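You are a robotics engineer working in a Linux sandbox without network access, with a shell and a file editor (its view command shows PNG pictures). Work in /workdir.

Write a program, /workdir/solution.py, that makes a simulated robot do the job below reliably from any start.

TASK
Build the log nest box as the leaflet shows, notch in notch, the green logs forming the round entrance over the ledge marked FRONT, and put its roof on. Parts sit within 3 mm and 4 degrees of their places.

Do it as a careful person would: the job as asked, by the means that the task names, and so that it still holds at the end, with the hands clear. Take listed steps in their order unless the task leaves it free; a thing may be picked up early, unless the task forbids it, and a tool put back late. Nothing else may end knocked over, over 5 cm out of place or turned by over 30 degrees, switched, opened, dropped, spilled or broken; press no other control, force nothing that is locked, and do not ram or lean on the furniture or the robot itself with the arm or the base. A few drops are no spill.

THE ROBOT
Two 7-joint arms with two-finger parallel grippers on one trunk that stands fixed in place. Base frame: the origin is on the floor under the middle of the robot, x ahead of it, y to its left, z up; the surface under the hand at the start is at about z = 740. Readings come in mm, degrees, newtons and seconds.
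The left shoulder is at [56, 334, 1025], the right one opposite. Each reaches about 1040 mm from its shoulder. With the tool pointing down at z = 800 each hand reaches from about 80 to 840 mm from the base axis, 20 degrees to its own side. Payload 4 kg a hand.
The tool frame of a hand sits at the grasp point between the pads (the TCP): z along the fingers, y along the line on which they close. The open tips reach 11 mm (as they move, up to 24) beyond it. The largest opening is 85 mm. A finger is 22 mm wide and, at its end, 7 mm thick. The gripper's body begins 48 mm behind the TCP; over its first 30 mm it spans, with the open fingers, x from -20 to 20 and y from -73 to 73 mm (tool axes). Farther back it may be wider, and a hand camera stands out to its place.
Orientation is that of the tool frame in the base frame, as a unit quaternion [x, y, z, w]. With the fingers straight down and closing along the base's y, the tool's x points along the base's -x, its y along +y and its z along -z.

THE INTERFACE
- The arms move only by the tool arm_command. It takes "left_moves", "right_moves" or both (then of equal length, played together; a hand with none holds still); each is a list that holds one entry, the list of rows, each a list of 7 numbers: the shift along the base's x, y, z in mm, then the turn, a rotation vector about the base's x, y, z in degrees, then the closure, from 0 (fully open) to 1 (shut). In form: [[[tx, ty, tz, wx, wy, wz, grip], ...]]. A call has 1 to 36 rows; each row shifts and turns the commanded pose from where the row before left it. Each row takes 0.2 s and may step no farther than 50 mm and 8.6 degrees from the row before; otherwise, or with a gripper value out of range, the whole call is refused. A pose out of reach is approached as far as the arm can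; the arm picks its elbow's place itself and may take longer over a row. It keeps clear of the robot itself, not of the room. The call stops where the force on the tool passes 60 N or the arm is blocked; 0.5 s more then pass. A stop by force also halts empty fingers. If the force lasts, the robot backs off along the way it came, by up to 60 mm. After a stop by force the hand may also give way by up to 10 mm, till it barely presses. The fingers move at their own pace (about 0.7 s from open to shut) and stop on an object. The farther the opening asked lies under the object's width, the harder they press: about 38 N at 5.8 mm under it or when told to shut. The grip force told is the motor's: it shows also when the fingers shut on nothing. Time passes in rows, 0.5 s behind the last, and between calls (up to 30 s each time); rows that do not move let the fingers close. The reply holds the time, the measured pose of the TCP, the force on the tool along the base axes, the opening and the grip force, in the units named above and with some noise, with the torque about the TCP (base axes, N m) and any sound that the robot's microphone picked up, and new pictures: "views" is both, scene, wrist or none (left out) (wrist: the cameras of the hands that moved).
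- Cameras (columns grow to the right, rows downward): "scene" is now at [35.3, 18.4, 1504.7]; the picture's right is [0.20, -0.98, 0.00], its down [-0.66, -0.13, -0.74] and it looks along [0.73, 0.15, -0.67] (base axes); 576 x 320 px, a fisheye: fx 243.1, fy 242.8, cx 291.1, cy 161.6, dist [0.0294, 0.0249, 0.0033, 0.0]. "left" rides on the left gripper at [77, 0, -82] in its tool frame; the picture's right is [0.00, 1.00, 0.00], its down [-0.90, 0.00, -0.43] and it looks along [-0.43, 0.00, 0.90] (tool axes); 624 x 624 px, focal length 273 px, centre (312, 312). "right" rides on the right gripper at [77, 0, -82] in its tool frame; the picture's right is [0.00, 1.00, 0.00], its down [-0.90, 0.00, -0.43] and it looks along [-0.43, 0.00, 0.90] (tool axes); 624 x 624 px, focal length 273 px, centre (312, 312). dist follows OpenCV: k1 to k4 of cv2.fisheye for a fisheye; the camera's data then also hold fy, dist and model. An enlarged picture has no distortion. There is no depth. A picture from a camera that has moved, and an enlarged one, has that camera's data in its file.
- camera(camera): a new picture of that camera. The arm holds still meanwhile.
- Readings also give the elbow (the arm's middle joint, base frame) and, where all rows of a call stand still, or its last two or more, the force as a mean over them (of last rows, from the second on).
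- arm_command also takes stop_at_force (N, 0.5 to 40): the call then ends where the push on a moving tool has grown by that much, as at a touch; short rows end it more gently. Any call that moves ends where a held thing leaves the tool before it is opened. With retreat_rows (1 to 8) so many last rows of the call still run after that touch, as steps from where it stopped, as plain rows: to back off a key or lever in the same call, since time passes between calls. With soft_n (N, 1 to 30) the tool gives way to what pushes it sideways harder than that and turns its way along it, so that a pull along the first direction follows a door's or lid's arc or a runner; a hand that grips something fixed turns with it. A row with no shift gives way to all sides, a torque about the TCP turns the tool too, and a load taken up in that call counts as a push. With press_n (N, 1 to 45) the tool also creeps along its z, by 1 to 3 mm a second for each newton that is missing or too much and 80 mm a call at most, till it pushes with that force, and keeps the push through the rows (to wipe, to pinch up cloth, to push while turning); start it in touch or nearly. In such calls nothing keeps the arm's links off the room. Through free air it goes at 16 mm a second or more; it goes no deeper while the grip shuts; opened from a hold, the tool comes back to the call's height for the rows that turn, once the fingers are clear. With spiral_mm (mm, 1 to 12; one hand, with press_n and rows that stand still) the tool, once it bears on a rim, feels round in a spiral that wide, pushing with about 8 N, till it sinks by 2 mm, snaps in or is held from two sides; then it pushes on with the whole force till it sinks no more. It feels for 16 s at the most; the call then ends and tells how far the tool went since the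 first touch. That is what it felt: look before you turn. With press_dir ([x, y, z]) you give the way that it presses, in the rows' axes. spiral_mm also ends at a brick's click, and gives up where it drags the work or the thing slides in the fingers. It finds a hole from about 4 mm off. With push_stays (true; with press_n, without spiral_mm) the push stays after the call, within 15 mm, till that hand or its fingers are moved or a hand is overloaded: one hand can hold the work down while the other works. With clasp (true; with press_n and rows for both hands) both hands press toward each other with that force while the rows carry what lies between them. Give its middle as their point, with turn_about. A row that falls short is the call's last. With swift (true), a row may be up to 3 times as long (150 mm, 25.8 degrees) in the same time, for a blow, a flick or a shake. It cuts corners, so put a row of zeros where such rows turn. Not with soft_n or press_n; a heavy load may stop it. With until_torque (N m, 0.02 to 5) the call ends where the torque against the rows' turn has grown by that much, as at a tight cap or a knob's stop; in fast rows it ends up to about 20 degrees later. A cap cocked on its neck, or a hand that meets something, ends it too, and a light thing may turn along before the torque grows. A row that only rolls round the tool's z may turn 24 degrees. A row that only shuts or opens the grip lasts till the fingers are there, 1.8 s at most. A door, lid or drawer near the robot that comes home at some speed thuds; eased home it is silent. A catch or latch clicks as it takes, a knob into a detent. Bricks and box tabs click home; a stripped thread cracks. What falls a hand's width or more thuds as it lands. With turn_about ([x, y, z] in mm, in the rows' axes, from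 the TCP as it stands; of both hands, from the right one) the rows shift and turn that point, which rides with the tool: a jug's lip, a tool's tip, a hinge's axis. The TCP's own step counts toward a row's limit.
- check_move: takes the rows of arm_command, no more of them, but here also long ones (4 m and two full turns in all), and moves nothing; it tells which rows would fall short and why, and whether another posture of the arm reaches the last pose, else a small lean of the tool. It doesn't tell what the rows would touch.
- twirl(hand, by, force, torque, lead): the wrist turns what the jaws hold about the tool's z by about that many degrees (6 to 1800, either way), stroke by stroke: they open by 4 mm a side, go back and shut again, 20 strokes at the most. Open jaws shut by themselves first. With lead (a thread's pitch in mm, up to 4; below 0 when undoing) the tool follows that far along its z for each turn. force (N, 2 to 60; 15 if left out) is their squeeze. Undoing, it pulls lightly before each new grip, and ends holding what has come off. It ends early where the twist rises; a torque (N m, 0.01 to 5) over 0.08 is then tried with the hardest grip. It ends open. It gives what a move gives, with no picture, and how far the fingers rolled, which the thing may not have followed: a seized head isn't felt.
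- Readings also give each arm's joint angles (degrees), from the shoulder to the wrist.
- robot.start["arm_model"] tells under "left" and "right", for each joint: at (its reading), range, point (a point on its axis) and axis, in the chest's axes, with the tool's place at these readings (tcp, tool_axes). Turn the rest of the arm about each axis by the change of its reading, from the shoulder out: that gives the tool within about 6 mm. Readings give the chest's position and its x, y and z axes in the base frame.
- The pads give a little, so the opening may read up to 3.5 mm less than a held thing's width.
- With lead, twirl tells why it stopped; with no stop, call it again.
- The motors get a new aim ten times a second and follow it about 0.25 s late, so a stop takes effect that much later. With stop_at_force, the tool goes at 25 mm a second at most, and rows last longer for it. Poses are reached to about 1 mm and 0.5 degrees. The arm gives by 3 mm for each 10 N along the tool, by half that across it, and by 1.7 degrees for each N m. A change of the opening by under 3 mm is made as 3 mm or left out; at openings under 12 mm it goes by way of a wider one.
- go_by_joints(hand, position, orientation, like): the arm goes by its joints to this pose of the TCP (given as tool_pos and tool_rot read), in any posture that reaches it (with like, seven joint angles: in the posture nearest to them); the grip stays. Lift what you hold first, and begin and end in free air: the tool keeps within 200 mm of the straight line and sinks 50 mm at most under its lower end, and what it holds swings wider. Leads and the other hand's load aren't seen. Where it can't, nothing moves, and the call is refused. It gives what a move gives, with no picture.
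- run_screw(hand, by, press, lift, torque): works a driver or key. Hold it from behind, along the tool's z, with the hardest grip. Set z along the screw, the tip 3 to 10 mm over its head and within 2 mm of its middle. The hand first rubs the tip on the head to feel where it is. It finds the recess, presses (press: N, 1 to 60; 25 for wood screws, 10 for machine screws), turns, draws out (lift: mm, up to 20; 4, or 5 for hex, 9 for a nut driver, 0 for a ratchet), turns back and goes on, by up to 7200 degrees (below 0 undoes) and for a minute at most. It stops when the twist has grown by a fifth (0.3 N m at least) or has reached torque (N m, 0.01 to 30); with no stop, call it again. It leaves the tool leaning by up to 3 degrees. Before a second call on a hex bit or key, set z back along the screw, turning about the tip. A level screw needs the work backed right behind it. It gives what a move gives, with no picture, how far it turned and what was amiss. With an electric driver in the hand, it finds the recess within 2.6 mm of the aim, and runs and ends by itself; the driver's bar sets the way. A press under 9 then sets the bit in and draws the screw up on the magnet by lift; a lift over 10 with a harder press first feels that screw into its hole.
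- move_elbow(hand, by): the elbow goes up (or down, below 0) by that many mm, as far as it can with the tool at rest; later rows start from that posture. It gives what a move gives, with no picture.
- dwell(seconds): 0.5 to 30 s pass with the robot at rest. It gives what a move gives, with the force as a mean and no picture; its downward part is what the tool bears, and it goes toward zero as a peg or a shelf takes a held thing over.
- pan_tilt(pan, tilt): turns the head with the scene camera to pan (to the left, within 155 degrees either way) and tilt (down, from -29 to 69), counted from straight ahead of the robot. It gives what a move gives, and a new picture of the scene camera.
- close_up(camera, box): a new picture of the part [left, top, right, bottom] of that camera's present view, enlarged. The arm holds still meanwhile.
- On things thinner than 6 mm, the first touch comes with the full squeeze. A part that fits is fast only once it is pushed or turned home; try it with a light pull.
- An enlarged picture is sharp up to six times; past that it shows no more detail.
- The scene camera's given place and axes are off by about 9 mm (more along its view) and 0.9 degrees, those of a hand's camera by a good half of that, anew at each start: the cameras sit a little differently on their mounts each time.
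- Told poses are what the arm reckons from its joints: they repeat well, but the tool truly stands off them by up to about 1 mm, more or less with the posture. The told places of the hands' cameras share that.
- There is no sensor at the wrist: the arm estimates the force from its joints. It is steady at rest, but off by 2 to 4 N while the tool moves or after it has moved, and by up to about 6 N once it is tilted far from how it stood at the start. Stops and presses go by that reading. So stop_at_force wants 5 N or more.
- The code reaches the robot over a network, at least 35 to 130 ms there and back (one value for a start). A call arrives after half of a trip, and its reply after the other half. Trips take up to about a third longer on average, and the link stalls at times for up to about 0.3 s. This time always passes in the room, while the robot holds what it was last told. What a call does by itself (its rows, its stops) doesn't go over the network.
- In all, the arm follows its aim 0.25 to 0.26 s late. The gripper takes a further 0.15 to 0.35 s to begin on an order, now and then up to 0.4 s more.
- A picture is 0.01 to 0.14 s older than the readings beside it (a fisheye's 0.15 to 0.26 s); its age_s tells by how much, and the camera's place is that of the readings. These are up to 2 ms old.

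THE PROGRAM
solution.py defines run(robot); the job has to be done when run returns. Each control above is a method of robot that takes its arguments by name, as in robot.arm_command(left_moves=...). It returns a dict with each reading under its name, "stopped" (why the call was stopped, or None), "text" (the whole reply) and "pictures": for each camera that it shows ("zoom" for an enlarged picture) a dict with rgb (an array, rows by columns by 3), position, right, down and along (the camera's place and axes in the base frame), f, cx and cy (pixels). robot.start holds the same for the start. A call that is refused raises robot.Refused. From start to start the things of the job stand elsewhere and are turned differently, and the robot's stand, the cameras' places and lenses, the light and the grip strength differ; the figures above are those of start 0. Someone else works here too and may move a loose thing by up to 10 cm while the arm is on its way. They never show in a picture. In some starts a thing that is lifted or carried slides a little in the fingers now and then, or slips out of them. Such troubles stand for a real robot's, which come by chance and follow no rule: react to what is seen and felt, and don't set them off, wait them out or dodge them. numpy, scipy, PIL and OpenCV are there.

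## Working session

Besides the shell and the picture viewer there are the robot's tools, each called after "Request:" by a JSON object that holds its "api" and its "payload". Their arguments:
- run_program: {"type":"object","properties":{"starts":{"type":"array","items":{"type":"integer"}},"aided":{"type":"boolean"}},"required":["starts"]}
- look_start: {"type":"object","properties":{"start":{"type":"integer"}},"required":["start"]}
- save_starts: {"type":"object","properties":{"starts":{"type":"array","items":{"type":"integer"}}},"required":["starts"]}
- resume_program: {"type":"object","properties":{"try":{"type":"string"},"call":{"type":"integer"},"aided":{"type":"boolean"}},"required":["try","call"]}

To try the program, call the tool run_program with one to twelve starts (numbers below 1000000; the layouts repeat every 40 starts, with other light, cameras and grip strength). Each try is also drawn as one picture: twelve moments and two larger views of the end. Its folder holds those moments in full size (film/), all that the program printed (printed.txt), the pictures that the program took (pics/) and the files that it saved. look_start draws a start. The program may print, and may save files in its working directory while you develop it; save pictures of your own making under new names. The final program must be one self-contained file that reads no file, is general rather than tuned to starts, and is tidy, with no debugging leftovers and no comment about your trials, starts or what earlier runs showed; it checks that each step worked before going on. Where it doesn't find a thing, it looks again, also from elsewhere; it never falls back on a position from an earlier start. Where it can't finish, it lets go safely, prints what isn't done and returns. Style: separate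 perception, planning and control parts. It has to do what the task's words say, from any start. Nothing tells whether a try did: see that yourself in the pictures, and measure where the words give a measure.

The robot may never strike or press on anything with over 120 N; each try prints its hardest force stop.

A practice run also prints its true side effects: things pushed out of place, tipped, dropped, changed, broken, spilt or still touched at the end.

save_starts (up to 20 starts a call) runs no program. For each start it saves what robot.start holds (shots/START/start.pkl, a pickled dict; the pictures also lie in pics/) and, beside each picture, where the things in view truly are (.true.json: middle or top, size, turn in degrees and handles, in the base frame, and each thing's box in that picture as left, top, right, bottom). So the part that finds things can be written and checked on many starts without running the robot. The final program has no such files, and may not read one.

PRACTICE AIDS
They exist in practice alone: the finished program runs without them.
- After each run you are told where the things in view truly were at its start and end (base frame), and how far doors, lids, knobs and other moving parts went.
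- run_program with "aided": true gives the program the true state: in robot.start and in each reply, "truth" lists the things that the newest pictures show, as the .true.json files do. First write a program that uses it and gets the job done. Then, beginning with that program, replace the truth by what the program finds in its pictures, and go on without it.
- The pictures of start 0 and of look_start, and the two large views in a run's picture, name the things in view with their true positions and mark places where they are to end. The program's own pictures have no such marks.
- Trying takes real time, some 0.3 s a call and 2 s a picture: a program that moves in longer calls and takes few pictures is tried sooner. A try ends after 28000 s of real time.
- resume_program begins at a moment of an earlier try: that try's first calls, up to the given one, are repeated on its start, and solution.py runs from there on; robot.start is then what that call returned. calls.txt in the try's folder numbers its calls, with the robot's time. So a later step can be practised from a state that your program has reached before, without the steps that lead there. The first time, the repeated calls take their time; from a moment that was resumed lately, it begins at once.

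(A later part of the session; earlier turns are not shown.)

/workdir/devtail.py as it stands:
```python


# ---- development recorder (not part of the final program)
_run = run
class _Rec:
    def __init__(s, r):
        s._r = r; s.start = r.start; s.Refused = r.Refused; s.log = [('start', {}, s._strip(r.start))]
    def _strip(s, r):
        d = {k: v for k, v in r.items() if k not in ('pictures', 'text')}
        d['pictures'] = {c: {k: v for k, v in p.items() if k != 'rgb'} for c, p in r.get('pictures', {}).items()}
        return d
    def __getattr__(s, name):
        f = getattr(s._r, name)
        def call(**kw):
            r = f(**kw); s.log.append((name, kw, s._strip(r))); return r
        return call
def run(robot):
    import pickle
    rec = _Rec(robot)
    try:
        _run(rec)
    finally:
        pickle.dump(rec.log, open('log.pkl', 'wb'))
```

View /workdir/pics/a.png

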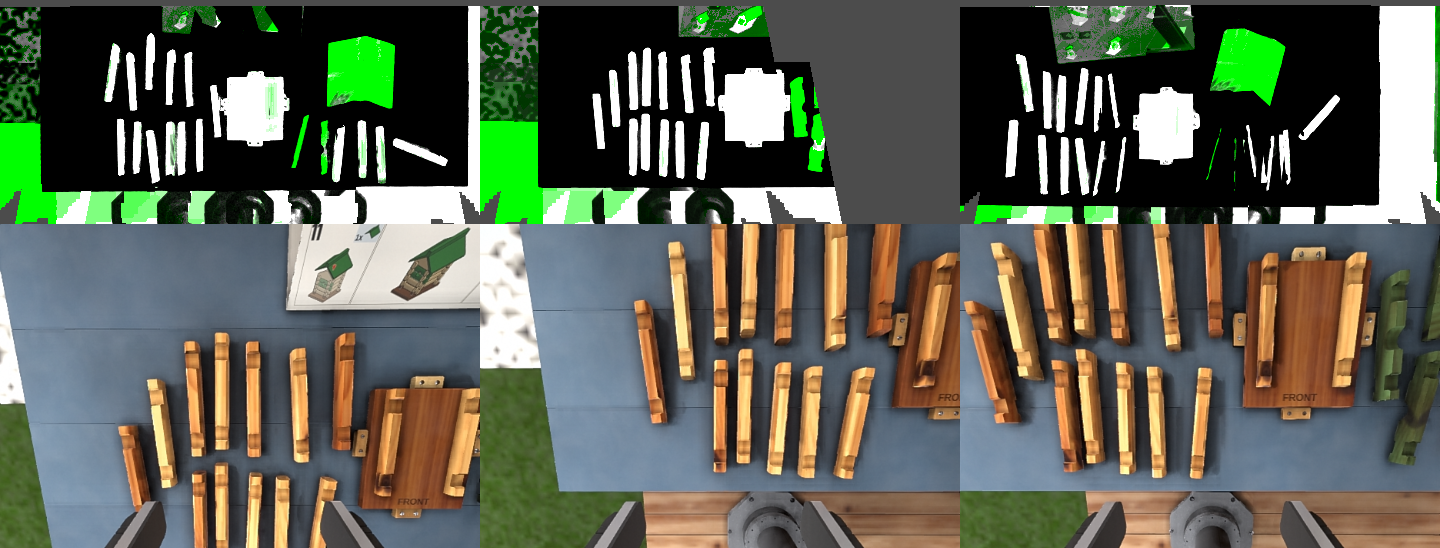

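```bash
cd /workdir; ls; cat build.sh; wc -l src/*
```

```text
build.sh
cal0.npy
cal0.py
col.py
dev.py
devtail.py
geo1.py
geo2.py
geo3.py
geo4.py
geo5.py
lib.py
mont.py
ortho0.py
pics
rect.py
runs
shots
solution.py
src
start0
t1.py
tri.py
cd /workdir; cat src/[0-9]_*.py > lib.py; cp lib.py solution.py; [ "$1" = final ] || cat devtail.py >> solution.py; python3 -c "import lib"
   14 src/0_head.py
  131 src/1_geometry.py
  123 src/2_kit.py
  306 src/3_perception.py
   48 src/4_planning.py
   95 src/5_control.py
   26 src/6_job.py
  743 total
```

```bash
cd /workdir; cat src/0_head.py src/1_geometry.py src/2_kit.py
```

```text
"""Builds the log nest box: eight courses of notched logs, two gables and the roof.

Lengths are in mm and angles in degrees; a pose is a 4 x 4 matrix in the robot's base frame.
"""
import itertools
from dataclasses import dataclass

import cv2
import numpy as np
from scipy.optimize import least_squares, linear_sum_assignment
from scipy.spatial import ConvexHull
from scipy.spatial.transform import Rotation


# ======================================================================================
# Geometry
# ======================================================================================

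def frame(position=(0, 0, 0), yaw=0.0, pitch=0.0, roll=0.0):
    """The pose at a position, turned about z, with its x raised by pitch, rolled about its x."""
    pose = np.eye(4)
    pose[:3, :3] = Rotation.from_euler("ZYX", [yaw, -pitch, roll], degrees=True).as_matrix()
    pose[:3, 3] = position
    return pose


def twist(vector):
    """The pose of a shift and a rotation vector."""
    pose = np.eye(4)
    pose[:3, :3] = Rotation.from_rotvec(np.array(vector[3:], float), degrees=True).as_matrix()
    pose[:3, 3] = vector[:3]
    return pose


def inverse(pose):
    return np.linalg.inv(pose)


def apply(pose, points):
    return np.asarray(points, float) @ pose[:3, :3].T + pose[:3, 3]


def raised(pose, by):
    return frame((0, 0, by)) @ pose


def step_between(start, end):
    """The shift and the rotation vector, in base axes, that lead from one pose to another."""
    turn = Rotation.from_matrix(end[:3, :3] @ start[:3, :3].T).as_rotvec(degrees=True)
    return np.concatenate([end[:3, 3] - start[:3, 3], turn])


def heading(pose):
    return float(np.degrees(np.arctan2(pose[1, 0], pose[0, 0])))


def wrap(angle, period=360.0):
    return (angle + period / 2) % period - period / 2


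def box(xs, ys, zs):
    return np.array(list(itertools.product(xs, ys, zs)), float)


class Solid:
    """A union of convex pieces, each given by its corners."""

    def __init__(self, pieces):
        self.pieces = [np.asarray(piece, float) for piece in pieces]
        self.hulls = [ConvexHull(piece) for piece in self.pieces]
        faces = [np.unique(hull.equations.round(5) + 0.0, axis=0) for hull in self.hulls]
        most = max(len(planes) for planes in faces)
        self.planes = np.array([np.resize(planes, (most, 4)) for planes in faces])
        corners = np.concatenate(self.pieces)
        self.low, self.high = corners.min(axis=0), corners.max(axis=0)

    def distance(self, points):
        """How far points lie outside the solid at least (below 0 inside)."""
        sides = np.tensordot(points, self.planes[..., :3], ([-1], [2])) + self.planes[..., 3]
        return sides.max(axis=-1).min(axis=-1)

    def hides(self, eye, points, margin=-0.3):
        """Which points the solid, grown by margin, hides from the eye."""
        hidden = np.zeros(len(points), bool)
        rays = points - eye
        with np.errstate(divide="ignore", invalid="ignore"):
            low, high = (self.low - margin - eye) / rays, (self.high + margin - eye) / rays
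            enter = np.minimum(low, high).max(axis=1)
            near = (enter < np.maximum(low, high).min(axis=1)) & (enter < 1)
            at_eye = self.planes[..., :3] @ eye + self.planes[..., 3] - margin
            rate = np.tensordot(rays[near], self.planes[..., :3], ([-1], [2]))
            crossing = -at_eye / rate
        enter = np.where(rate < 0, crossing, 0.0).max(axis=2).clip(0)
        leave = np.where(rate >= 0, crossing, 1.0).min(axis=2).clip(max=1)
        hidden[near] = (enter < leave).any(axis=1)
        return hidden


class Shape(Solid):
    """A solid with points along its edges; each has its edge's direction and its wedge."""

    def __init__(self, pieces, spacing=3.0):
        super().__init__(pieces)
        points, tangents = [], []
        for corners, hull in zip(self.pieces, self.hulls):
            for face, neighbours in enumerate(hull.neighbors):
                for k, other in enumerate(neighbours):
                    if other < face or hull.equations[face, :3] @ hull.equations[other, :3] > 0.9999:
                        continue
                    a, b = corners[np.delete(hull.simplices[face], k)]
                    length = np.linalg.norm(b - a)
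                    if length < 4.0:
                        continue
                    count = int(round(length / (spacing if length > 25 else spacing / 2)))
                    points.extend(a + (b - a) * (np.arange(count)[:, None] + 1) / (count + 1))
                    tangents.extend([(b - a) / length] * count)
        points, first = np.unique(np.round(points, 3), axis=0, return_index=True)
        tangents = np.array(tangents)[first]
        u = np.cross(tangents, [0.31, 0.52, 0.80])
        u /= np.linalg.norm(u, axis=1, keepdims=True)
        v = np.cross(tangents, u)
        angles = np.linspace(0, 2 * np.pi, 120, endpoint=False)
        inward, share = np.zeros_like(points), np.zeros(len(points))
        for angle in angles:
            way = np.cos(angle) * u + np.sin(angle) * v
            inside = self.distance(points + 0.3 * way) < 1e-3
            inward += way * inside[:, None]
            share += inside / len(angles)
        real = (np.abs(share - 0.5) > 0.012) & (share < 0.9) & (share > 0.05)
        self.points, self.tangents = points[real], tangents[real]
        self.inward = inward[real] / np.linalg.norm(inward[real], axis=1, keepdims=True)
        self.half_angle = share[real] * np.pi


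def carved(section, stations):
    """Convex pieces of a bar along x with a (y, z) section, cut to (x, bottom, top) stations."""
    def cut(x, bottom, top):
        levels = [bottom, top] + [z for _, z in section if bottom < z < top]
        widths = np.interp(levels, [z for _, z in section], [y for y, _ in section])
        return [(x, side * y, z) for y, z in zip(widths, levels) for side in (-1, 1)]

    whole = [(-x, bottom, top) for x, bottom, top in stations[::-1] if x > 0] + list(stations)
    return [cut(*a) + cut(*b) for a, b in zip(whole, whole[1:]) if b[0] > a[0]]


# ======================================================================================
# The kit, the leaflet's plan and the gripper
# ======================================================================================

TABLE_Z = 740.0
NOTCH = 58.0            # from a log's middle to the middle of a notch
COURSE = 17.0           # the rise from one course to the next
SILL_Z = 16.5           # the axis of the base's two sills above the table
SLOPE = 0.625           # of the gables and the roof
GABLE_TOP = 55.0
LOG_SECTION = [(6.5, -16), (9.2, -10), (10, -3), (10, 3), (9.2, 10), (6.5, 16)]
NOTCH_PROFILE = [(NOTCH - 12.6, 0), (NOTCH - 10.6, 2.5), (NOTCH - 10.6, 7.5), (NOTCH + 10.6, 7.5),
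                 (NOTCH + 10.6, 2.5), (NOTCH + 12.6, 0), (82.5, 0)]


def log_pieces(hollow=()):
    """A log about its middle; hollow is the (x, z) outline of a cut in the middle of its top."""
    return carved(LOG_SECTION, [(x, -16, z) for x, z in hollow]
                  + [(x, depth - 16, 16 - depth) for x, depth in NOTCH_PROFILE])


def gable_pieces():
    return carved([(10, -16), (10, 60)],
                  [(x, depth - 16, GABLE_TOP - SLOPE * x) for x, depth in [(0, 0)] + NOTCH_PROFILE])


def roof_pieces():
    """The roof about the point under its middle that is level with its eaves."""
    slabs = [[(x, side * y, SLOPE * (100 - y) + z) for x in (-95, 95) for y in (0, 100) for z in (0, 10)]
             for side in (-1, 1)]
    return slabs + [box((-97.3, 97.3), (-10.7, 10.7), (65.6, 88))]


def base_pieces():
    """The base about the foot of the box's axis; its x runs from the FRONT ledge to the back."""
    sill = carved(LOG_SECTION, [(x, -2.5, 16 - depth) for x, depth in NOTCH_PROFILE])
    cleats = [box((-21.5, 21.5), (side * 85, side * 101), (0, 12)) for side in (-1, 1)]
    cleats += [box(xs, (-21.5, 21.5), (0, 12)) for xs in ((-128, -112), (85, 101))]
    body = [box((-111.7, 84.6), (-84.6, 84.6), (0, 15.5))]
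    return body + [np.add(piece, (0, y, SILL_Z)) for piece in sill for y in (-NOTCH, NOTCH)], cleats


@dataclass(frozen=True, eq=False)
class Kind:
    name: str
    shape: Shape
    bulk: Solid             # a simple solid round the shape, to keep clear of
    green: bool = False
    grip_z: float = 0.0     # the height on the part at which the fingers hold it
    drop_in: float = 15.0   # how far it sinks into what carries it


def make_kind(name, pieces, bulk=None, **details):
    return Kind(name, Shape(pieces), Solid(bulk or [np.concatenate(pieces)]), **details)


def make_base():
    pieces, cleats = base_pieces()
    sills = [np.concatenate(pieces[1 + k::2]) for k in (0, 1)]
    return make_kind("base", pieces, [pieces[0], *sills, *cleats])


WALL = make_kind("wall log", log_pieces(), grip_z=2.0)
ENTRANCE = make_kind("entrance log", log_pieces([(0, 2), (7.5, 4), (13, 9.5), (15, 16)]), green=True, grip_z=1.0)
GABLE = make_kind("gable", gable_pieces(), grip_z=30.0)
ROOF = make_kind("roof", roof_pieces(), [np.concatenate(roof_pieces()[:2]), roof_pieces()[2]],
                 green=True, grip_z=81.0, drop_in=25.0)
BASE = make_base()


@dataclass(eq=False)
class Part:
    kind: Kind
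    pose: np.ndarray


@dataclass(frozen=True, eq=False)
class Slot:
    """A part's place in the base's frame, and the leaflet's step that fills it."""
    name: str
    kind: Kind
    pose: np.ndarray
    step: int


def leaflet():
    slots = []
    for course in range(1, 10):
        z = SILL_Z + COURSE * course
        if course % 2:
            places = {"back": frame((NOTCH, 0, z), 90), "front": frame((-NOTCH, 0, z), 90)}
        else:
            places = {"left": frame((0, NOTCH, z)), "right": frame((0, -NOTCH, z))}
        for side, pose in places.items():
            kind = GABLE if course == 9 else ENTRANCE if side == "front" and course in (5, 7) else WALL
            if kind is ENTRANCE and course == 7:
                pose = pose @ frame(roll=180)
            slots.append(Slot(f"step {course + 1}, {side} {kind.name}", kind, pose, course + 1))
    roof_z = SILL_Z + 9 * COURSE + GABLE_TOP - SLOPE * 100
    return slots + [Slot("step 11, roof", ROOF, frame((0, 0, roof_z)), 11)]


def finger_reach(opening):
    """How far the fingertips stand beyond the TCP."""
    return float(np.interp(opening, [0, 20, 40, 60, 85], [24.3, 24.0, 22.3, 18.8, 11.0]))


def gripper_pieces(opening):
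    """The fingers, their links and the gripper's body, in the tool frame."""
    inner, tip = opening / 2, finger_reach(opening)
    pieces = [box((-38, 38), (-45, 45), (-200, -92)), box((-18, 18), (-45, 45), (-92, -46))]
    for side in (-1, 1):
        pieces.append(box((-11, 11), (side * inner, side * (inner + 6.7)), (tip - 38, tip)))
        pieces.append(box((-8, 8), (side * (inner + 6.7), side * (inner + 13.3)), (tip - 38, tip - 5)))
        pieces.append(np.concatenate([box((-15, 15), (side * inner, side * (inner + 16)), (tip - 38,)),
                                      box((-15, 15), (side * (inner + 32),), (tip - 45,)),
                                      box((-20, 20), (side * 8, side * 73), (-64, -80))]))
    return pieces


HAND_FITTINGS = [box((62, 102), (-24, 24), (-120, -80)), box((-58, -35), (-24, 24), (-127, -83))]
```

```bash
cd /workdir; cat src/3_perception.py
```

```text
# ======================================================================================
# Perception
# ======================================================================================

class View:
    """A picture of a hand camera, with the places of the camera and the gripper."""

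    def __init__(self, picture, tool, opening):
        self.rgb = picture["rgb"].astype(np.float32)
        self.focal, self.centre = picture["f"], np.array([picture["cx"], picture["cy"]]) - 0.5
        axes = np.array([picture["right"], picture["down"], picture["along"]], float).T
        self.told = np.eye(4)
        self.told[:3, :3] = Rotation.from_matrix(axes).as_matrix()
        self.told[:3, 3] = picture["position"]
        self.camera = self.told
        self.tool, self.gripper = tool, Solid(gripper_pieces(opening))
        red, green, blue = np.moveaxis(cv2.GaussianBlur(self.rgb, (0, 0), 0.7) + 10, 2, 0)
        self.warmth = np.log((red + green) / (2 * blue))
        self.redness = np.log(red / green)

    def table_tint(self):
        """The warmth and redness of the table top, which is the bluest thing in sight."""
        rows = slice(len(self.rgb) // 2)
        warmth, redness = self.warmth[rows], self.redness[rows]
        table = warmth < np.percentile(warmth, 25)
        return np.array([np.median(warmth[table]), np.median(redness[table])])

    def balance(self, tint):
        """Takes out the colour cast, so that the table's tint reads 0."""
        self.warmth -= tint[0]
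        self.redness -= tint[1]
        return self

    def calibrate(self, mount_error):
        self.camera = self.told @ twist(mount_error)
        return self

    def pixels(self, in_camera):
        return self.focal * in_camera[..., :2] / in_camera[..., 2:].clip(1.0) + self.centre

    def sees(self, points, obstacles=(), border=6):
        """Which points lie in the picture, clear of the gripper and of (solid, pose) obstacles."""
        in_camera = apply(inverse(self.camera), points)
        pixels = self.pixels(in_camera)
        size = np.array(self.rgb.shape[1::-1])
        seen = (in_camera[:, 2] > 20) & (pixels > border).all(axis=1) & (pixels < size - border).all(axis=1)
        for solid, pose, margin in [(self.gripper, self.tool, 1.5)] + [(*o, -0.3) for o in obstacles]:
            local = inverse(pose)
            seen[seen] = ~solid.hides(apply(local, self.camera[:3, 3]), apply(local, points[seen]), margin)
        return seen


def sample(image, pixels):
    flat = pixels.reshape(len(pixels), -1, 2).astype(np.float32)
    values = cv2.remap(image, flat, None, cv2.INTER_LINEAR, borderMode=cv2.BORDER_REPLICATE)
    return values.reshape(pixels.shape[:-1] + image.shape[2:])


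class EdgeProbe:
    """The visible edge points of a shape in a view, and how edge-like the picture is across them."""

    def __init__(self, view, shape, pose, obstacles, radius, outline_only=False):
        eye = apply(inverse(pose), view.camera[:3, 3])
        sight = shape.points - eye
        sight -= shape.tangents * (sight * shape.tangents).sum(axis=1, keepdims=True)
        sight /= np.linalg.norm(sight, axis=1, keepdims=True)
        outline = np.abs((sight * shape.inward).sum(axis=1)) < np.cos(shape.half_angle)
        keep = outline if outline_only else outline | (np.abs(shape.half_angle - np.pi / 2) > 0.35)
        keep = np.flatnonzero(keep)
        keep = keep[view.sees(apply(pose, shape.points[keep]), [(shape, pose), *obstacles])]
        self.view = view
        self.points, self.outline = shape.points[keep], outline[keep]
        self.lengthwise = np.abs(shape.tangents[keep, 0]) > 0.7
        self.offsets = np.arange(-radius, radius + 0.01, 0.5)
        if not len(keep):
            self.strength = self.step = self.inside = np.zeros((0, len(self.offsets)))
            self.pixels = self.normals = np.zeros((0, 2))
            return
        relative = inverse(view.camera) @ pose
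        self.pixels = view.pixels(apply(relative, self.points))
        along = view.pixels(apply(relative, self.points + shape.tangents[keep])) - self.pixels
        along /= np.linalg.norm(along, axis=1, keepdims=True) + 1e-9
        self.normals = along[:, ::-1] * [1, -1]
        inward = view.pixels(apply(relative, self.points + shape.inward[keep])) - self.pixels
        self.normals *= np.where((self.normals * inward).sum(axis=1) > 0, -1, 1)[:, None]
        wide = np.arange(-radius - 2.5, radius + 2.51, 0.5)
        grid = (self.pixels[:, None, None] + wide[:, None, None] * self.normals[:, None, None]
                + np.array([-1.5, 0, 1.5])[:, None] * along[:, None, None])
        colour = sample(view.rgb, grid).mean(axis=2)
        warm = sample(view.warmth, grid).mean(axis=2).clip(0.12, 0.47)
        change = np.linalg.norm(colour[:, 6:-4] - colour[:, 4:-6], axis=2)
        self.strength = change / (colour[:, 5:-5].mean(axis=2) + 60)
        self.step = ((warm[:, :-10] - warm[:, 10:]) / 0.35).clip(0, 1) * self.outline[:, None]
        self.inside = (warm[:, :-10] - 0.12) / 0.35

    def shift(self, relative):
        """How far each point lies across its edge for another pose of the shape in the camera."""
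        return ((self.view.pixels(apply(relative, self.points)) - self.pixels) * self.normals).sum(axis=1)

    def nearest_edges(self, shift, spread):
        """For each point, the offset of the edge near shift, and how much it can be trusted."""
        evidence = np.minimum(self.strength, 0.6) ** 2 * (0.15 + self.step)
        evidence = evidence * np.exp(-0.5 * ((self.offsets - shift[:, None]) / spread) ** 2)
        total = evidence.sum(axis=1)
        return (evidence @ self.offsets + 1e-9 * shift) / (total + 1e-9), total / (total + 0.01 * spread)

    def hits(self):
        """For each point, from 0 to 1, how well it lies on an edge with wood or green behind it."""
        near = np.abs(self.offsets) <= 1
        peak = self.strength[:, near].max(axis=1)
        sharp = peak / (self.strength[:, ~near].max(axis=1) + 1e-6)
        return (peak / 0.06).clip(0, 1) * ((sharp - 0.7) / 0.3).clip(0, 1) * self.inside[:, near].max(axis=1)


def fit(sights, place, start, prior, radii):
    """Finds the parameters x at which shapes' edges lie best on the pictures' edges.

    sights are (view, shape, obstacles); place(x) gives each sight's pose in its camera's frame;
    prior is how far each parameter is expected to lie from its start.
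    """
    start, prior = np.array(start, float), np.array(prior, float)
    x = start.copy()
    for radius in radii:
        poses = place(x)
        probes = [EdgeProbe(view, shape, view.camera @ pose, obstacles, radius, outline_only=radius > 6)
                  for (view, shape, obstacles), pose in zip(sights, poses)]
        slopes = np.array([np.concatenate([p.shift(q) for p, q in zip(probes, place(x + 0.01 * unit))]) / 0.01
                           for unit in np.eye(len(x))]).T
        bounds = np.cumsum([len(p.points) for p in probes])[:-1]
        change = np.zeros(len(x))
        for spread in np.geomspace(radius / 1.6, max(radius / 4, 0.8), 10):
            found = [p.nearest_edges(s, spread) for p, s in zip(probes, np.split(slopes @ change, bounds))]
            offsets, weights = (np.concatenate(column) for column in zip(*found))
            weighted = slopes.T * weights / 4.0
            change = np.linalg.solve(weighted @ slopes + np.diag(prior ** -2.0),
                                     weighted @ offsets - (x - start) / prior ** 2)
        x += change
    return x


def shapes_of(parts):
    return [(part.kind.shape, part.pose) for part in parts]


def locate(views, kind, pose, others, prior, radii=(10, 5, 3)):
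    """The pose near the given one that fits the views; prior is its doubt in shift and turn."""
    def moved(x):
        return frame(pose[:3, 3]) @ twist(x) @ frame(-pose[:3, 3]) @ pose

    sights = [(view, kind.shape, shapes_of(others)) for view in views]
    x = fit(sights, lambda x: [inverse(view.camera) @ moved(x) for view in views], np.zeros(6), prior, radii)
    return moved(x)


def support(views, kind, pose, others):
    """The share of a part's edges that the views bear out (along or across it, whichever is less).

    It is None where too little of the part is in sight to tell.
    """
    probes = [EdgeProbe(view, kind.shape, pose, shapes_of(others), 3) for view in views]
    hits = np.concatenate([probe.hits() for probe in probes])
    lengthwise = np.concatenate([probe.lengthwise for probe in probes])
    if min(lengthwise.sum(), (~lengthwise).sum()) < 12:
        return None
    return min(hits[lengthwise].mean(), hits[~lengthwise].mean())


ON_TABLE = (6, 6, 0.01, 0.01, 0.01, 4)


def resting(kind, x, y, yaw, roll=0.0):
    """The pose of a part that rests on the table."""
    foot = apply(frame(roll=roll), np.concatenate(kind.shape.pieces))[:, 2].min()
    return frame((x, y, TABLE_Z - foot), yaw, 0, roll)


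class TableMap:
    """What stands on the table, from above: a cell is free if any view sees the table through it."""

    CELL = 3.0
    XS, YS = np.arange(360, 1030, CELL), np.arange(-720, 720, CELL)

    def __init__(self, views):
        self.views = views
        self.clear = [self.clear_pixels(view) for view in views]
        self.levels = {}

    @staticmethod
    def clear_pixels(view):
        height, width = view.warmth.shape
        grid = np.stack(np.meshgrid(np.arange(4, width, 8), np.arange(4, height, 8)), axis=-1).reshape(-1, 2)
        rays = np.column_stack([(grid - view.centre) / view.focal, np.ones(len(grid))])
        clear = view.sees(apply(view.camera, 300 * rays), border=0).reshape(height // 8, width // 8)
        clear = cv2.erode(clear.astype(np.float32), np.ones((3, 3)), borderValue=0)
        return cv2.resize(clear, (width, height))

    def level(self, height):
        """How surely each cell is filled, and how green it is, at a height above the table."""
        if height not in self.levels:
            cells = np.stack(np.meshgrid(self.XS, self.YS, [TABLE_Z + height], indexing="ij"), axis=-1)[:, :, 0]
            filled, green, seen = np.ones(cells.shape[:2]), np.zeros(cells.shape[:2]), np.zeros(cells.shape[:2])
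            for view, clear in zip(self.views, self.clear):
                pixels = view.pixels(apply(inverse(view.camera), cells)).clip(-1, 2000)
                valid = sample(clear, pixels) > 0.99
                warm = ((sample(view.warmth, pixels) - 0.15) / 0.25).clip(0, 1)
                filled = np.where(valid, np.minimum(filled, warm), filled)
                green += valid * (sample(view.redness, pixels) < 0.17)
                seen += valid
            self.levels[height] = np.where(seen > 0, filled, 0.3), green / seen.clip(1)
        return self.levels[height]

    def template(self, points, yaw):
        """Weights that add up the cells under an outline and take off those in a band round it."""
        corners = apply(frame(yaw=yaw), points)[:, 1::-1] / self.CELL
        half = int(np.abs(corners).max()) + 5
        inside = np.zeros((2 * half + 1,) * 2, np.uint8)
        cv2.fillConvexPoly(inside, cv2.convexHull(np.int32((corners + half) * 16)), 1, shift=4)
        band = cv2.dilate(inside, np.ones((5, 5))) - inside
        inside = cv2.erode(inside, np.ones((2, 2)))
        return inside / inside.sum(), band / band.sum()

    def candidates(self, kind, roll=0.0, most=30, turn=180):
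        """Poses at which a resting part of this kind may be, the likeliest first."""
        points = apply(resting(kind, 0, 0, 0, roll), kind.shape.points) - (0, 0, TABLE_Z)
        heights = [12] + [int(0.7 * points[:, 2].max())] * int(points[:, 2].max() > 50)
        yaws = np.arange(-90, turn - 90, 4.0)
        scores = np.zeros((len(yaws), len(self.XS), len(self.YS)), np.float32)
        for height in heights:
            filled, green = self.level(height)
            own = filled * (green if kind.green else 1 - green)
            for score, yaw in zip(scores, yaws):
                inside, band = self.template(points[points[:, 2] >= height], yaw)
                score += (cv2.filter2D(own, -1, inside) - cv2.filter2D(filled, -1, band)) / len(heights)
        best, best_yaw = scores.max(axis=0), scores.argmax(axis=0)
        peaks = np.argwhere((best == cv2.dilate(best, np.ones((11, 11)))) & (best > 0.35))
        peaks = sorted(peaks, key=lambda cell: -best[tuple(cell)])[:most]
        return [resting(kind, self.XS[i], self.YS[j], yaws[best_yaw[i, j]], roll) for i, j in peaks]


def overlap(a, b):
    inside = a.kind.bulk.distance(apply(inverse(a.pose) @ b.pose, b.kind.shape.points[::4])) < -2.5
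    return inside.mean() > 0.03 or np.linalg.norm(a.pose[:3, 3] - b.pose[:3, 3]) < 12


def facing(views, pose, most=4):
    """The views that see a place best."""
    def slant(view):
        sight = pose[:3, 3] - view.camera[:3, 3]
        return np.linalg.norm(sight) ** 2 / -sight[2]

    return sorted((view for view in views if view.sees(pose[None, :3, 3])[0]), key=slant)[:most]


def find_parts(table, ways, known):
    """The parts in a table map, other than the known ones, that rest in these (kind, roll) ways."""
    rated = []
    for kind, roll in ways:
        for pose in table.candidates(kind, roll, turn=180 if roll % 180 == 0 or kind is WALL else 360):
            views = facing(table.views, pose, 3)
            if not views or any(overlap(other, Part(kind, pose)) for other in known):
                continue
            part = Part(kind, locate(views, kind, pose, known, ON_TABLE, (8, 5, 3)))
            rated.append((support(views, kind, part.pose, known) or 0.0, part))
    found = []
    for rating, part in sorted(rated, key=lambda pair: -pair[0]):
        if rating > 0.3 and not any(overlap(other, part) for other in known + found):
            found.append(part)
    return found


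def find_base(views):
    """The base's pose, its FRONT ledge told from its back by the sills; None if it isn't seen."""
    rated = []
    for pose in TableMap(views).candidates(BASE, most=2):
        middle = frame(((BASE.shape.low[0] + BASE.shape.high[0]) / 2, 0, 0))
        for start in (pose, pose @ middle @ frame(yaw=180) @ inverse(middle)):
            near = facing(views, start, 2)
            fits = [locate([view], BASE, start, [], (15, 15, 8, 1, 1, 4), (16, 10, 5, 3)) for view in near]
            ratings = [support([view], BASE, found, []) or 0.0 for view, found in zip(near, fits)]
            rated.extend(zip(ratings, fits))
    rating, pose = max(rated, key=lambda pair: pair[0], default=(0.0, None))
    return frame((*pose[:2, 3], TABLE_Z), heading(pose)) if rating > 0.4 else None


def calibrate(views, base):
    """A hand camera's mount error and the base's pose, from views of the base."""
    def base_pose(x):
        return frame(base[:3, 3] + x[6:9], heading(base) + x[9])

    def place(x):
        return [inverse(view.told @ twist(x[:6])) @ base_pose(x) for view in views]

    corners = BASE.shape.points[::40]
    seen = [locate([view], BASE, base, [], (15, 15, 10, 1, 1, 2), (20, 14, 9, 5, 3)) for view in views]
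    seen = [apply(inverse(view.camera) @ pose, corners) for view, pose in zip(views, seen)]
    prior = np.array([6, 6, 6, 0.7, 0.7, 0.7, 15, 15, 2, 3])

    def misfit(x):
        gaps = [(apply(pose, corners) - points).ravel() for pose, points in zip(place(x), seen)]
        return np.concatenate(gaps + [2 * x / prior])

    x = least_squares(misfit, np.zeros(10), loss="soft_l1").x
    x = fit([(view, BASE.shape, []) for view in views], place, x, prior, (5, 3, 3))
    return x[:6], base_pose(x)
```

```bash
cd /workdir; cat src/4_planning.py src/5_control.py src/6_job.py devtail.py dev.py
```

```text
# ======================================================================================
# Planning
# ======================================================================================

def tool_at(position, yaw=0.0, pitch=0.0):
    """The tool pointing down, its camera toward yaw and its fingers swung that way by pitch."""
    return frame(position, yaw, pitch, 180)


def tool_for_camera(position, yaw, pitch):
    """The tool's pose that puts its camera at a position."""
    return tool_at(position, yaw, pitch) @ frame((-77, 0, 82))


class Reach:
    """How comfortably an arm gets its tool to a pose, with the elbow up."""

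    def __init__(self, start, hand):
        model = start["arm_model"][hand]
        shoulder, elbow, wrist = np.array(model["point"])[[1, 3, 5]]
        self.shoulder = np.array(model["point"][0]) * (1, 1, 0) + (0, 0, shoulder[2]) + start["chest position"]
        self.upper, self.fore = np.linalg.norm(elbow - shoulder), np.linalg.norm(wrist - elbow)
        self.hand = np.linalg.norm(model["tcp"] - wrist)
        self.side = np.sign(self.shoulder[1])
        self.roll_sign = -np.sign(np.dot(model["axis"][6], np.array(model["tool_axes"])[2]))

    def wrist(self, tool):
        return tool[:3, 3] - self.hand * tool[:3, 2]

    def azimuth(self, tool):
        out = self.wrist(tool) - self.shoulder
        return np.degrees(np.arctan2(out[1], out[0]))

    def strain(self, tool):
        """0 for an easy pose, more near full stretch or a straight wrist, infinite out of reach."""
        out = self.wrist(tool) - self.shoulder
        span, level = np.linalg.norm(out), np.hypot(*out[:2])
        spare = self.upper + self.fore - span
        if spare < 9 or span < 330 or abs(wrap(heading(tool) - self.azimuth(tool))) > 135:
            return np.inf
        corner = np.arccos((self.fore ** 2 + span ** 2 - self.upper ** 2) / (2 * self.fore * span))
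        dip = np.arctan2(tool[2, 2], tool[:2, 2] @ out[:2] / level)
        bend = np.degrees(np.arctan2(out[2], level) - corner - dip)
        if not 10 < bend < 112:
            return np.inf
        return (max(45 - spare, 0) / 14) ** 2 + (max(28 - bend, 0) / 8) ** 2


# ======================================================================================
# Control
# ======================================================================================

class Stopped(Exception):
    """A move ended before its goal."""


class Dropped(Stopped):
    """The held part left the fingers."""


class Arm:
    """One arm: it keeps the commanded pose and turns goals into smooth rows."""

    def __init__(self, robot, hand):
        self.robot, self.hand = robot, hand
        self.reach = Reach(robot.start, hand)
        self.mount_error, self.tint = np.zeros(6), np.zeros(2)
        self.read(robot.start)
        self.commanded = self.pose
        self.closure = 1 - min(self.opening, 85.0) / 85

    def read(self, reply):
        self.pose = np.eye(4)
        self.pose[:3, :3] = Rotation.from_quat(reply[f"{self.hand}_tool_rot"]).as_matrix()
        self.pose[:3, 3] = reply[f"{self.hand}_tool_pos"]
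        self.opening = reply[f"{self.hand}_gripper_width"]
        self.joints = reply[f"{self.hand}_joint angles"]
        self.force = np.array(reply[f"{self.hand}_ft_force"])

    def view_of(self, reply):
        view = View(reply["pictures"][self.hand], self.pose, self.opening)
        return view.balance(self.tint).calibrate(self.mount_error)

    def look(self):
        return self.view_of(self.robot.camera(camera=self.hand))

    def rows_to(self, goals, speed):
        """Rows through the goals. The wrist goes in straight lines, so that it stays in reach."""
        def coordinates(pose, middle):
            yaw, pitch, roll = Rotation.from_matrix(pose[:3, :3]).as_euler("ZYX", degrees=True)
            return np.array([*self.reach.wrist(pose), middle + wrap(yaw - middle), -pitch, roll % 360])

        def pose_at(point):
            return frame(point[:3], *point[3:]) @ frame((0, 0, self.reach.hand))

        points = [coordinates(self.commanded, self.reach.roll_sign * self.joints[6])]
        for goal in goals:
            start, end = points[-1], coordinates(goal, self.reach.azimuth(goal))
            count = max(np.linalg.norm(pose_at(end)[:3, 3] - pose_at(start)[:3, 3]) / speed,
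                        np.linalg.norm(end[:3] - start[:3]) / 40, np.abs(end[3:] - start[3:]).sum() / 7.5, 1)
            points.extend(np.linspace(start, end, int(np.ceil(count)) + 1)[1:])
        points = np.array(points[:1] * 2 + points + points[-1:] * 2)
        poses = [pose_at(point) for point in (points[:-2] + 2 * points[1:-1] + points[2:]) / 4]
        rows = []
        for start, end in zip(poses, poses[1:]):
            step = step_between(start, end)
            count = int(max(np.linalg.norm(step[:3]) / 49, np.linalg.norm(step[3:]) / 8.4)) + 1
            rows.extend([[*map(float, step / count), self.closure]] * count)
        return rows

    def send(self, rows, look=False, **options):
        reply = self.robot.arm_command(**{f"{self.hand}_moves": [rows]}, views="wrist" if look else "none", **options)
        self.read(reply)
        if reply["stopped"]:
            self.commanded = self.pose
            raise (Dropped if "left the tool" in reply["stopped"] else Stopped)(reply["stopped"])
        return self.view_of(reply) if look else None

    def move(self, *goals, opening=None, speed=40.0, look=False, **options):
        """Goes through the goals at speed mm a row; with look, it gives the view from the last."""
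        if opening is not None:
            self.closure = 1 - opening / 85
        rows = self.rows_to(goals, speed)
        for first in range(0, len(rows), 36):
            view = self.send(rows[first:first + 36], look and first + 36 >= len(rows), **options)
        self.commanded = goals[-1]
        return view

    def feel_to(self, goal, force=9.0):
        """Goes slowly to the goal or to a touch; tells whether it touched."""
        try:
            self.move(goal, speed=4.0, stop_at_force=force)
        except Dropped:
            raise
        except Stopped:
            return True
        return False

    def grip(self, opening):
        self.closure = 1 - opening / 85
        self.send([[0.0] * 6 + [self.closure]])


def run(robot):
    arms = {hand: Arm(robot, hand) for hand in ("left", "right")}
    views = {}
    for hand, arm in arms.items():
        s = arm.reach.side
        arm.move(tool_at((450, s * 420, 1030)))
    for hand, arm in arms.items():
        s = arm.reach.side
        views[hand] = [arm.move(tool_for_camera((x, s * y, 1100), 0, 15), look=True)
                       for x, y in ((580, 460), (750, 400), (750, 190), (580, 260), (580, 50))]
        tint = np.median([v.table_tint() for v in views[hand]], axis=0)
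        print(tint, arm.joints)
        arm.tint = tint
        for v in views[hand]: v.balance(tint)
        base = find_base(views[hand])
        print(base[:3, 3], heading(base))
        close = []
        for yaw, pitch, back, height in ((-s * 100, 25, 0, 240), (-s * 50, 45, 110, 220), (0, 25, 40, 200), (s * 50, 10, 0, 240)):
            p = base[:3, 3] + (-15, 0, height) - back * np.array([np.cos(np.radians(yaw)), np.sin(np.radians(yaw)), 0])
            t = tool_for_camera(p, yaw, pitch)
            print(yaw, arm.reach.strain(t))
            if np.isfinite(arm.reach.strain(t)):
                close.append(arm.move(t, look=True)); print(arm.joints)
        arm.mount_error, b = calibrate(close, base)
        print(hand, arm.mount_error.round(2), b[:3, 3].round(2), heading(b))
        arm.move(tool_at((450, s * 420, 1030)))


# ---- development recorder (not part of the final program)
_run = run
class _Rec:
    def __init__(s, r):
        s._r = r; s.start = r.start; s.Refused = r.Refused; s.log = [('start', {}, s._strip(r.start))]
    def _strip(s, r):
        d = {k: v for k, v in r.items() if k not in ('pictures', 'text')}
        d['pictures'] = {c: {k: v for k, v in p.items() if k != 'rgb'} for c, p in r.get('pictures', {}).items()}
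        return d
    def __getattr__(s, name):
        f = getattr(s._r, name)
        def call(**kw):
            r = f(**kw); s.log.append((name, kw, s._strip(r))); return r
        return call
def run(robot):
    import pickle
    rec = _Rec(robot)
    try:
        _run(rec)
    finally:
        pickle.dump(rec.log, open('log.pkl', 'wb'))
import pickle,json,glob,numpy as np,cv2
from PIL import Image
from scipy.spatial.transform import Rotation as Rot
from scipy.optimize import least_squares
def load_run(d):
    out=[]
    for j in sorted(glob.glob(d+'/pics/*.json')):
        if 'true' in j: continue
        p=json.load(open(j));p={k:(np.array(v) if isinstance(v,list) else v) for k,v in p.items()}
        p['rgb']=np.array(Image.open(j[:-5]+'.png').convert('RGB'));p['name']=j.split('/')[-1][:-5]
        out.append(p)
    return out
def pose(p,c):
    R=np.array([p['right'],p['down'],p['along']]).T
    U,_,V=np.linalg.svd(R);R=U@V
    return R@Rot.from_rotvec(np.radians(c[3:])).as_matrix(), p['position']+R@c[:3]
def project(p,c,P):
    R,t=pose(p,c);q=(P-t)@R
    return p['f']*q[...,:2]/q[...,2:]+[p['cx'],p['cy']]
def rays(p,c,uv):
    R,t=pose(p,c);uv=np.asarray(uv,float)
    d=np.concatenate([(uv-[p['cx'],p['cy']])/p['f'],np.ones(uv.shape[:-1]+(1,))],-1)@R.T
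    return t,d/np.linalg.norm(d,axis=-1,keepdims=True)
def onplane(p,c,uv,n,d0):
    t,d=rays(p,c,uv);n=np.array(n,float);s=(d0-t@n)/(d@n);return t+d*s[...,None]
def draw(view,items,scale=1,img=None,radius=1):
    import lib as S
    im=view.rgb.astype(np.uint8) if img is None else img
    if scale!=1 and img is None: im=cv2.resize(im,None,fx=scale,fy=scale,interpolation=cv2.INTER_CUBIC)
    im=np.ascontiguousarray(im)
    for shape,pose,obs in items:
        p=S.EdgeProbe(view,shape,pose,obs,2)
        for (u,v),o in zip(p.pixels,p.outline):
            cv2.circle(im,(int(round((u+0.5)*scale*16-8)),int(round((v+0.5)*scale*16-8))),int(radius*12),(255,0,255) if o else (0,255,255),-1,cv2.LINE_AA,4)
    return im
MOUNT=np.array([[0,-.9031,-.4294,77.2],[1,0,0,0],[0,-.4294,.9031,-81.3],[0,0,0,1]])
def mkview(p,opening=85):
    import lib as S
    v=S.View(p,None,opening);v.tool=v.told@np.linalg.inv(MOUNT);v.name=p.get('name');return v
def grid(ims,cols,out='pics/a.png'):
    ims=list(ims)
    while len(ims)%cols: ims.append(np.zeros_like(ims[0]))
    Image.fromarray(np.vstack([np.hstack(ims[i:i+cols]) for i in range(0,len(ims),cols)])).save(out)
def load_log(d):
    """list of (call index, name, kwargs, reply with rgb)"""
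    L=pickle.load(open(d+'/log.pkl','rb'));files=[]
    for j in sorted(glob.glob(d+'/pics/*.json')):
        if 'true' in j: continue
        files.append((j,json.load(open(j))))
    used=set()
    for name,kw,r in L:
        for c,p in r['pictures'].items():
            for j,m in files:
                if j not in used and j.endswith('_'+c+'.json') and np.allclose(m['position'],p['position'],atol=0.02):
                    used.add(j);p['file']=j[:-5]+'.png';break
    return L
def pic(p):
    q=dict(p);q['rgb']=np.array(Image.open(p['file']).convert('RGB'));return q
def view_of(r,hand):
    import lib as S
    T=np.eye(4);T[:3,:3]=Rot.from_quat(r[hand+'_tool_rot']).as_matrix();T[:3,3]=r[hand+'_tool_pos']
    v=S.View(pic(r['pictures'][hand]),T,r[hand+'_gripper_width']);v.name=r['pictures'][hand]['file'].split('/')[-1];return v
def views_of(d,hand,first=0,n=999):
    L=load_log(d);return [view_of(r,hand) for nm,kw,r in [e for e in L[1:] if hand in e[2]['pictures']][first:first+n]]
np.set_printoptions(suppress=True,linewidth=200,precision=2)
```

```bash
cd /workdir; ls runs runs/006_start5 runs/006_start5/pics | head -80; cat runs/006_start5/printed.txt | head -30; python3 - <<'E'
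import json
t=json.load(open('shots/5/pics/000_scene.true.json')) if __import__('os').path.exists('shots/5/pics/000_scene.true.json') else None
print(str(t)[:1200])
E
```

```text
runs:
002_start1
003_start0
004_start0
005_start0
006_start0
006_start15
006_start5
006_start7

runs/006_start5:
calls.txt
film
film.png
log.pkl
pics
printed.txt
solution.py

runs/006_start5/pics:
000_left.json
000_left.png
000_right.json
000_right.png
000_scene.json
000_scene.png
005_left.json
005_left.png
006_left.json
006_left.png
007_left.json
007_left.png
009_left.json
009_left.png
010_left.json
010_left.png
011_left.json
011_left.png
014_right.json
014_right.png
016_right.json
016_right.png
017_right.json
017_right.png
018_right.json
018_right.png
020_right.json
020_right.png
021_right.json
021_right.png
023_right.json
023_right.png
024_right.json
024_right.png
[-0.14249226 -0.09243794] [41.1, 25.5, 8.3, 84.3, 5.5, 58.1, -36.5]
[731.23039091 -51.18131664 740.        ] 91.42537535696779
-100.0 inf
-50.0 inf
0 0.0
[46.7, 51.6, 12.9, 72.6, 9.5, 37.6, -46.7]
50.0 inf
left [-1.37 -0.3  -3.55 -0.16  5.62 -0.07] [729.13 -66.37 739.75] 90.2279204430082
[-0.10853266 -0.07605496] [26.5, 26.6, -14.2, 83.3, 18.0, 60.3, -46.2]
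[696.71956824 -61.09534298 740.        ] -90.61370766381081
100.0 0.0
[-6.2, 66.4, -50.9, 47.4, 21.6, 74.0, 76.4]
50.0 inf
0 0.49653179105258677
[40.0, 41.5, 11.6, 95.1, 14.0, 23.5, -44.7]
-50.0 0.0
[39.2, 56.2, 18.0, 47.5, -5.3, 76.1, -78.0]
right [ 8.19 -2.93  7.98  0.01 -4.18  0.63] [685.8  -46.69 729.83] -93.05526589498096
{'time_s': 0.0, 'things': [{'name': 'wall log', 'centre': [593.0, 119.0, 756.0], 'size': [165.0, 20.0, 32.0], 'yaw': 0.0, 'tilt': 0, 'foot_top_z': [740.0, 772.0], 'box': [169, 104, 188, 145]}, {'name': 'wall log', 'centre': [585.0, 172.0, 756.0], 'size': [165.0, 20.0, 32.0], 'yaw': 0.0, 'tilt': 0, 'foot_top_z': [740.0, 772.0], 'box': [157, 113, 176, 153]}, {'name': 'wall log', 'centre': [585.0, 209.0, 756.0], 'size': [165.0, 20.0, 32.0], 'yaw': -1.0, 'tilt': 0, 'foot_top_z': [740.0, 772.0], 'box': [148, 117, 166, 157]}, {'name': 'wall log', 'centre': [560.0, 260.0, 756.0], 'size': [165.0, 20.0, 32.0], 'yaw': 6.0, 'tilt': 0, 'foot_top_z': [740.0, 772.0], 'box': [137, 128, 157, 168]}, {'name': 'wall log', 'centre': [586.0, 309.0, 756.0], 'size': [165.0, 20.0, 32.0], 'yaw': -3.0, 'tilt': 0, 'foot_top_z': [740.0, 772.0], 'box': [128, 128, 141, 169]}, {'name': 'wall log', 'centre': [595.0, 357.0, 756.0], 'size': [165.0, 20.0, 32.0], 'yaw': 1.0, 'tilt': 0, 'foot_top_z': [740.0, 772.0], 'box': [116, 131, 131, 172]}, {'name': 'wall log', 'centre': [695.0, 69.0, 756.0], 'size': [165.0, 20.0, 32.0], 'yaw': 5.0, 'tilt': 0, 'foot_top_z': [740.0, 772.0], 'box': [172, 83, 195, 118]}, {'name': 'w
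```

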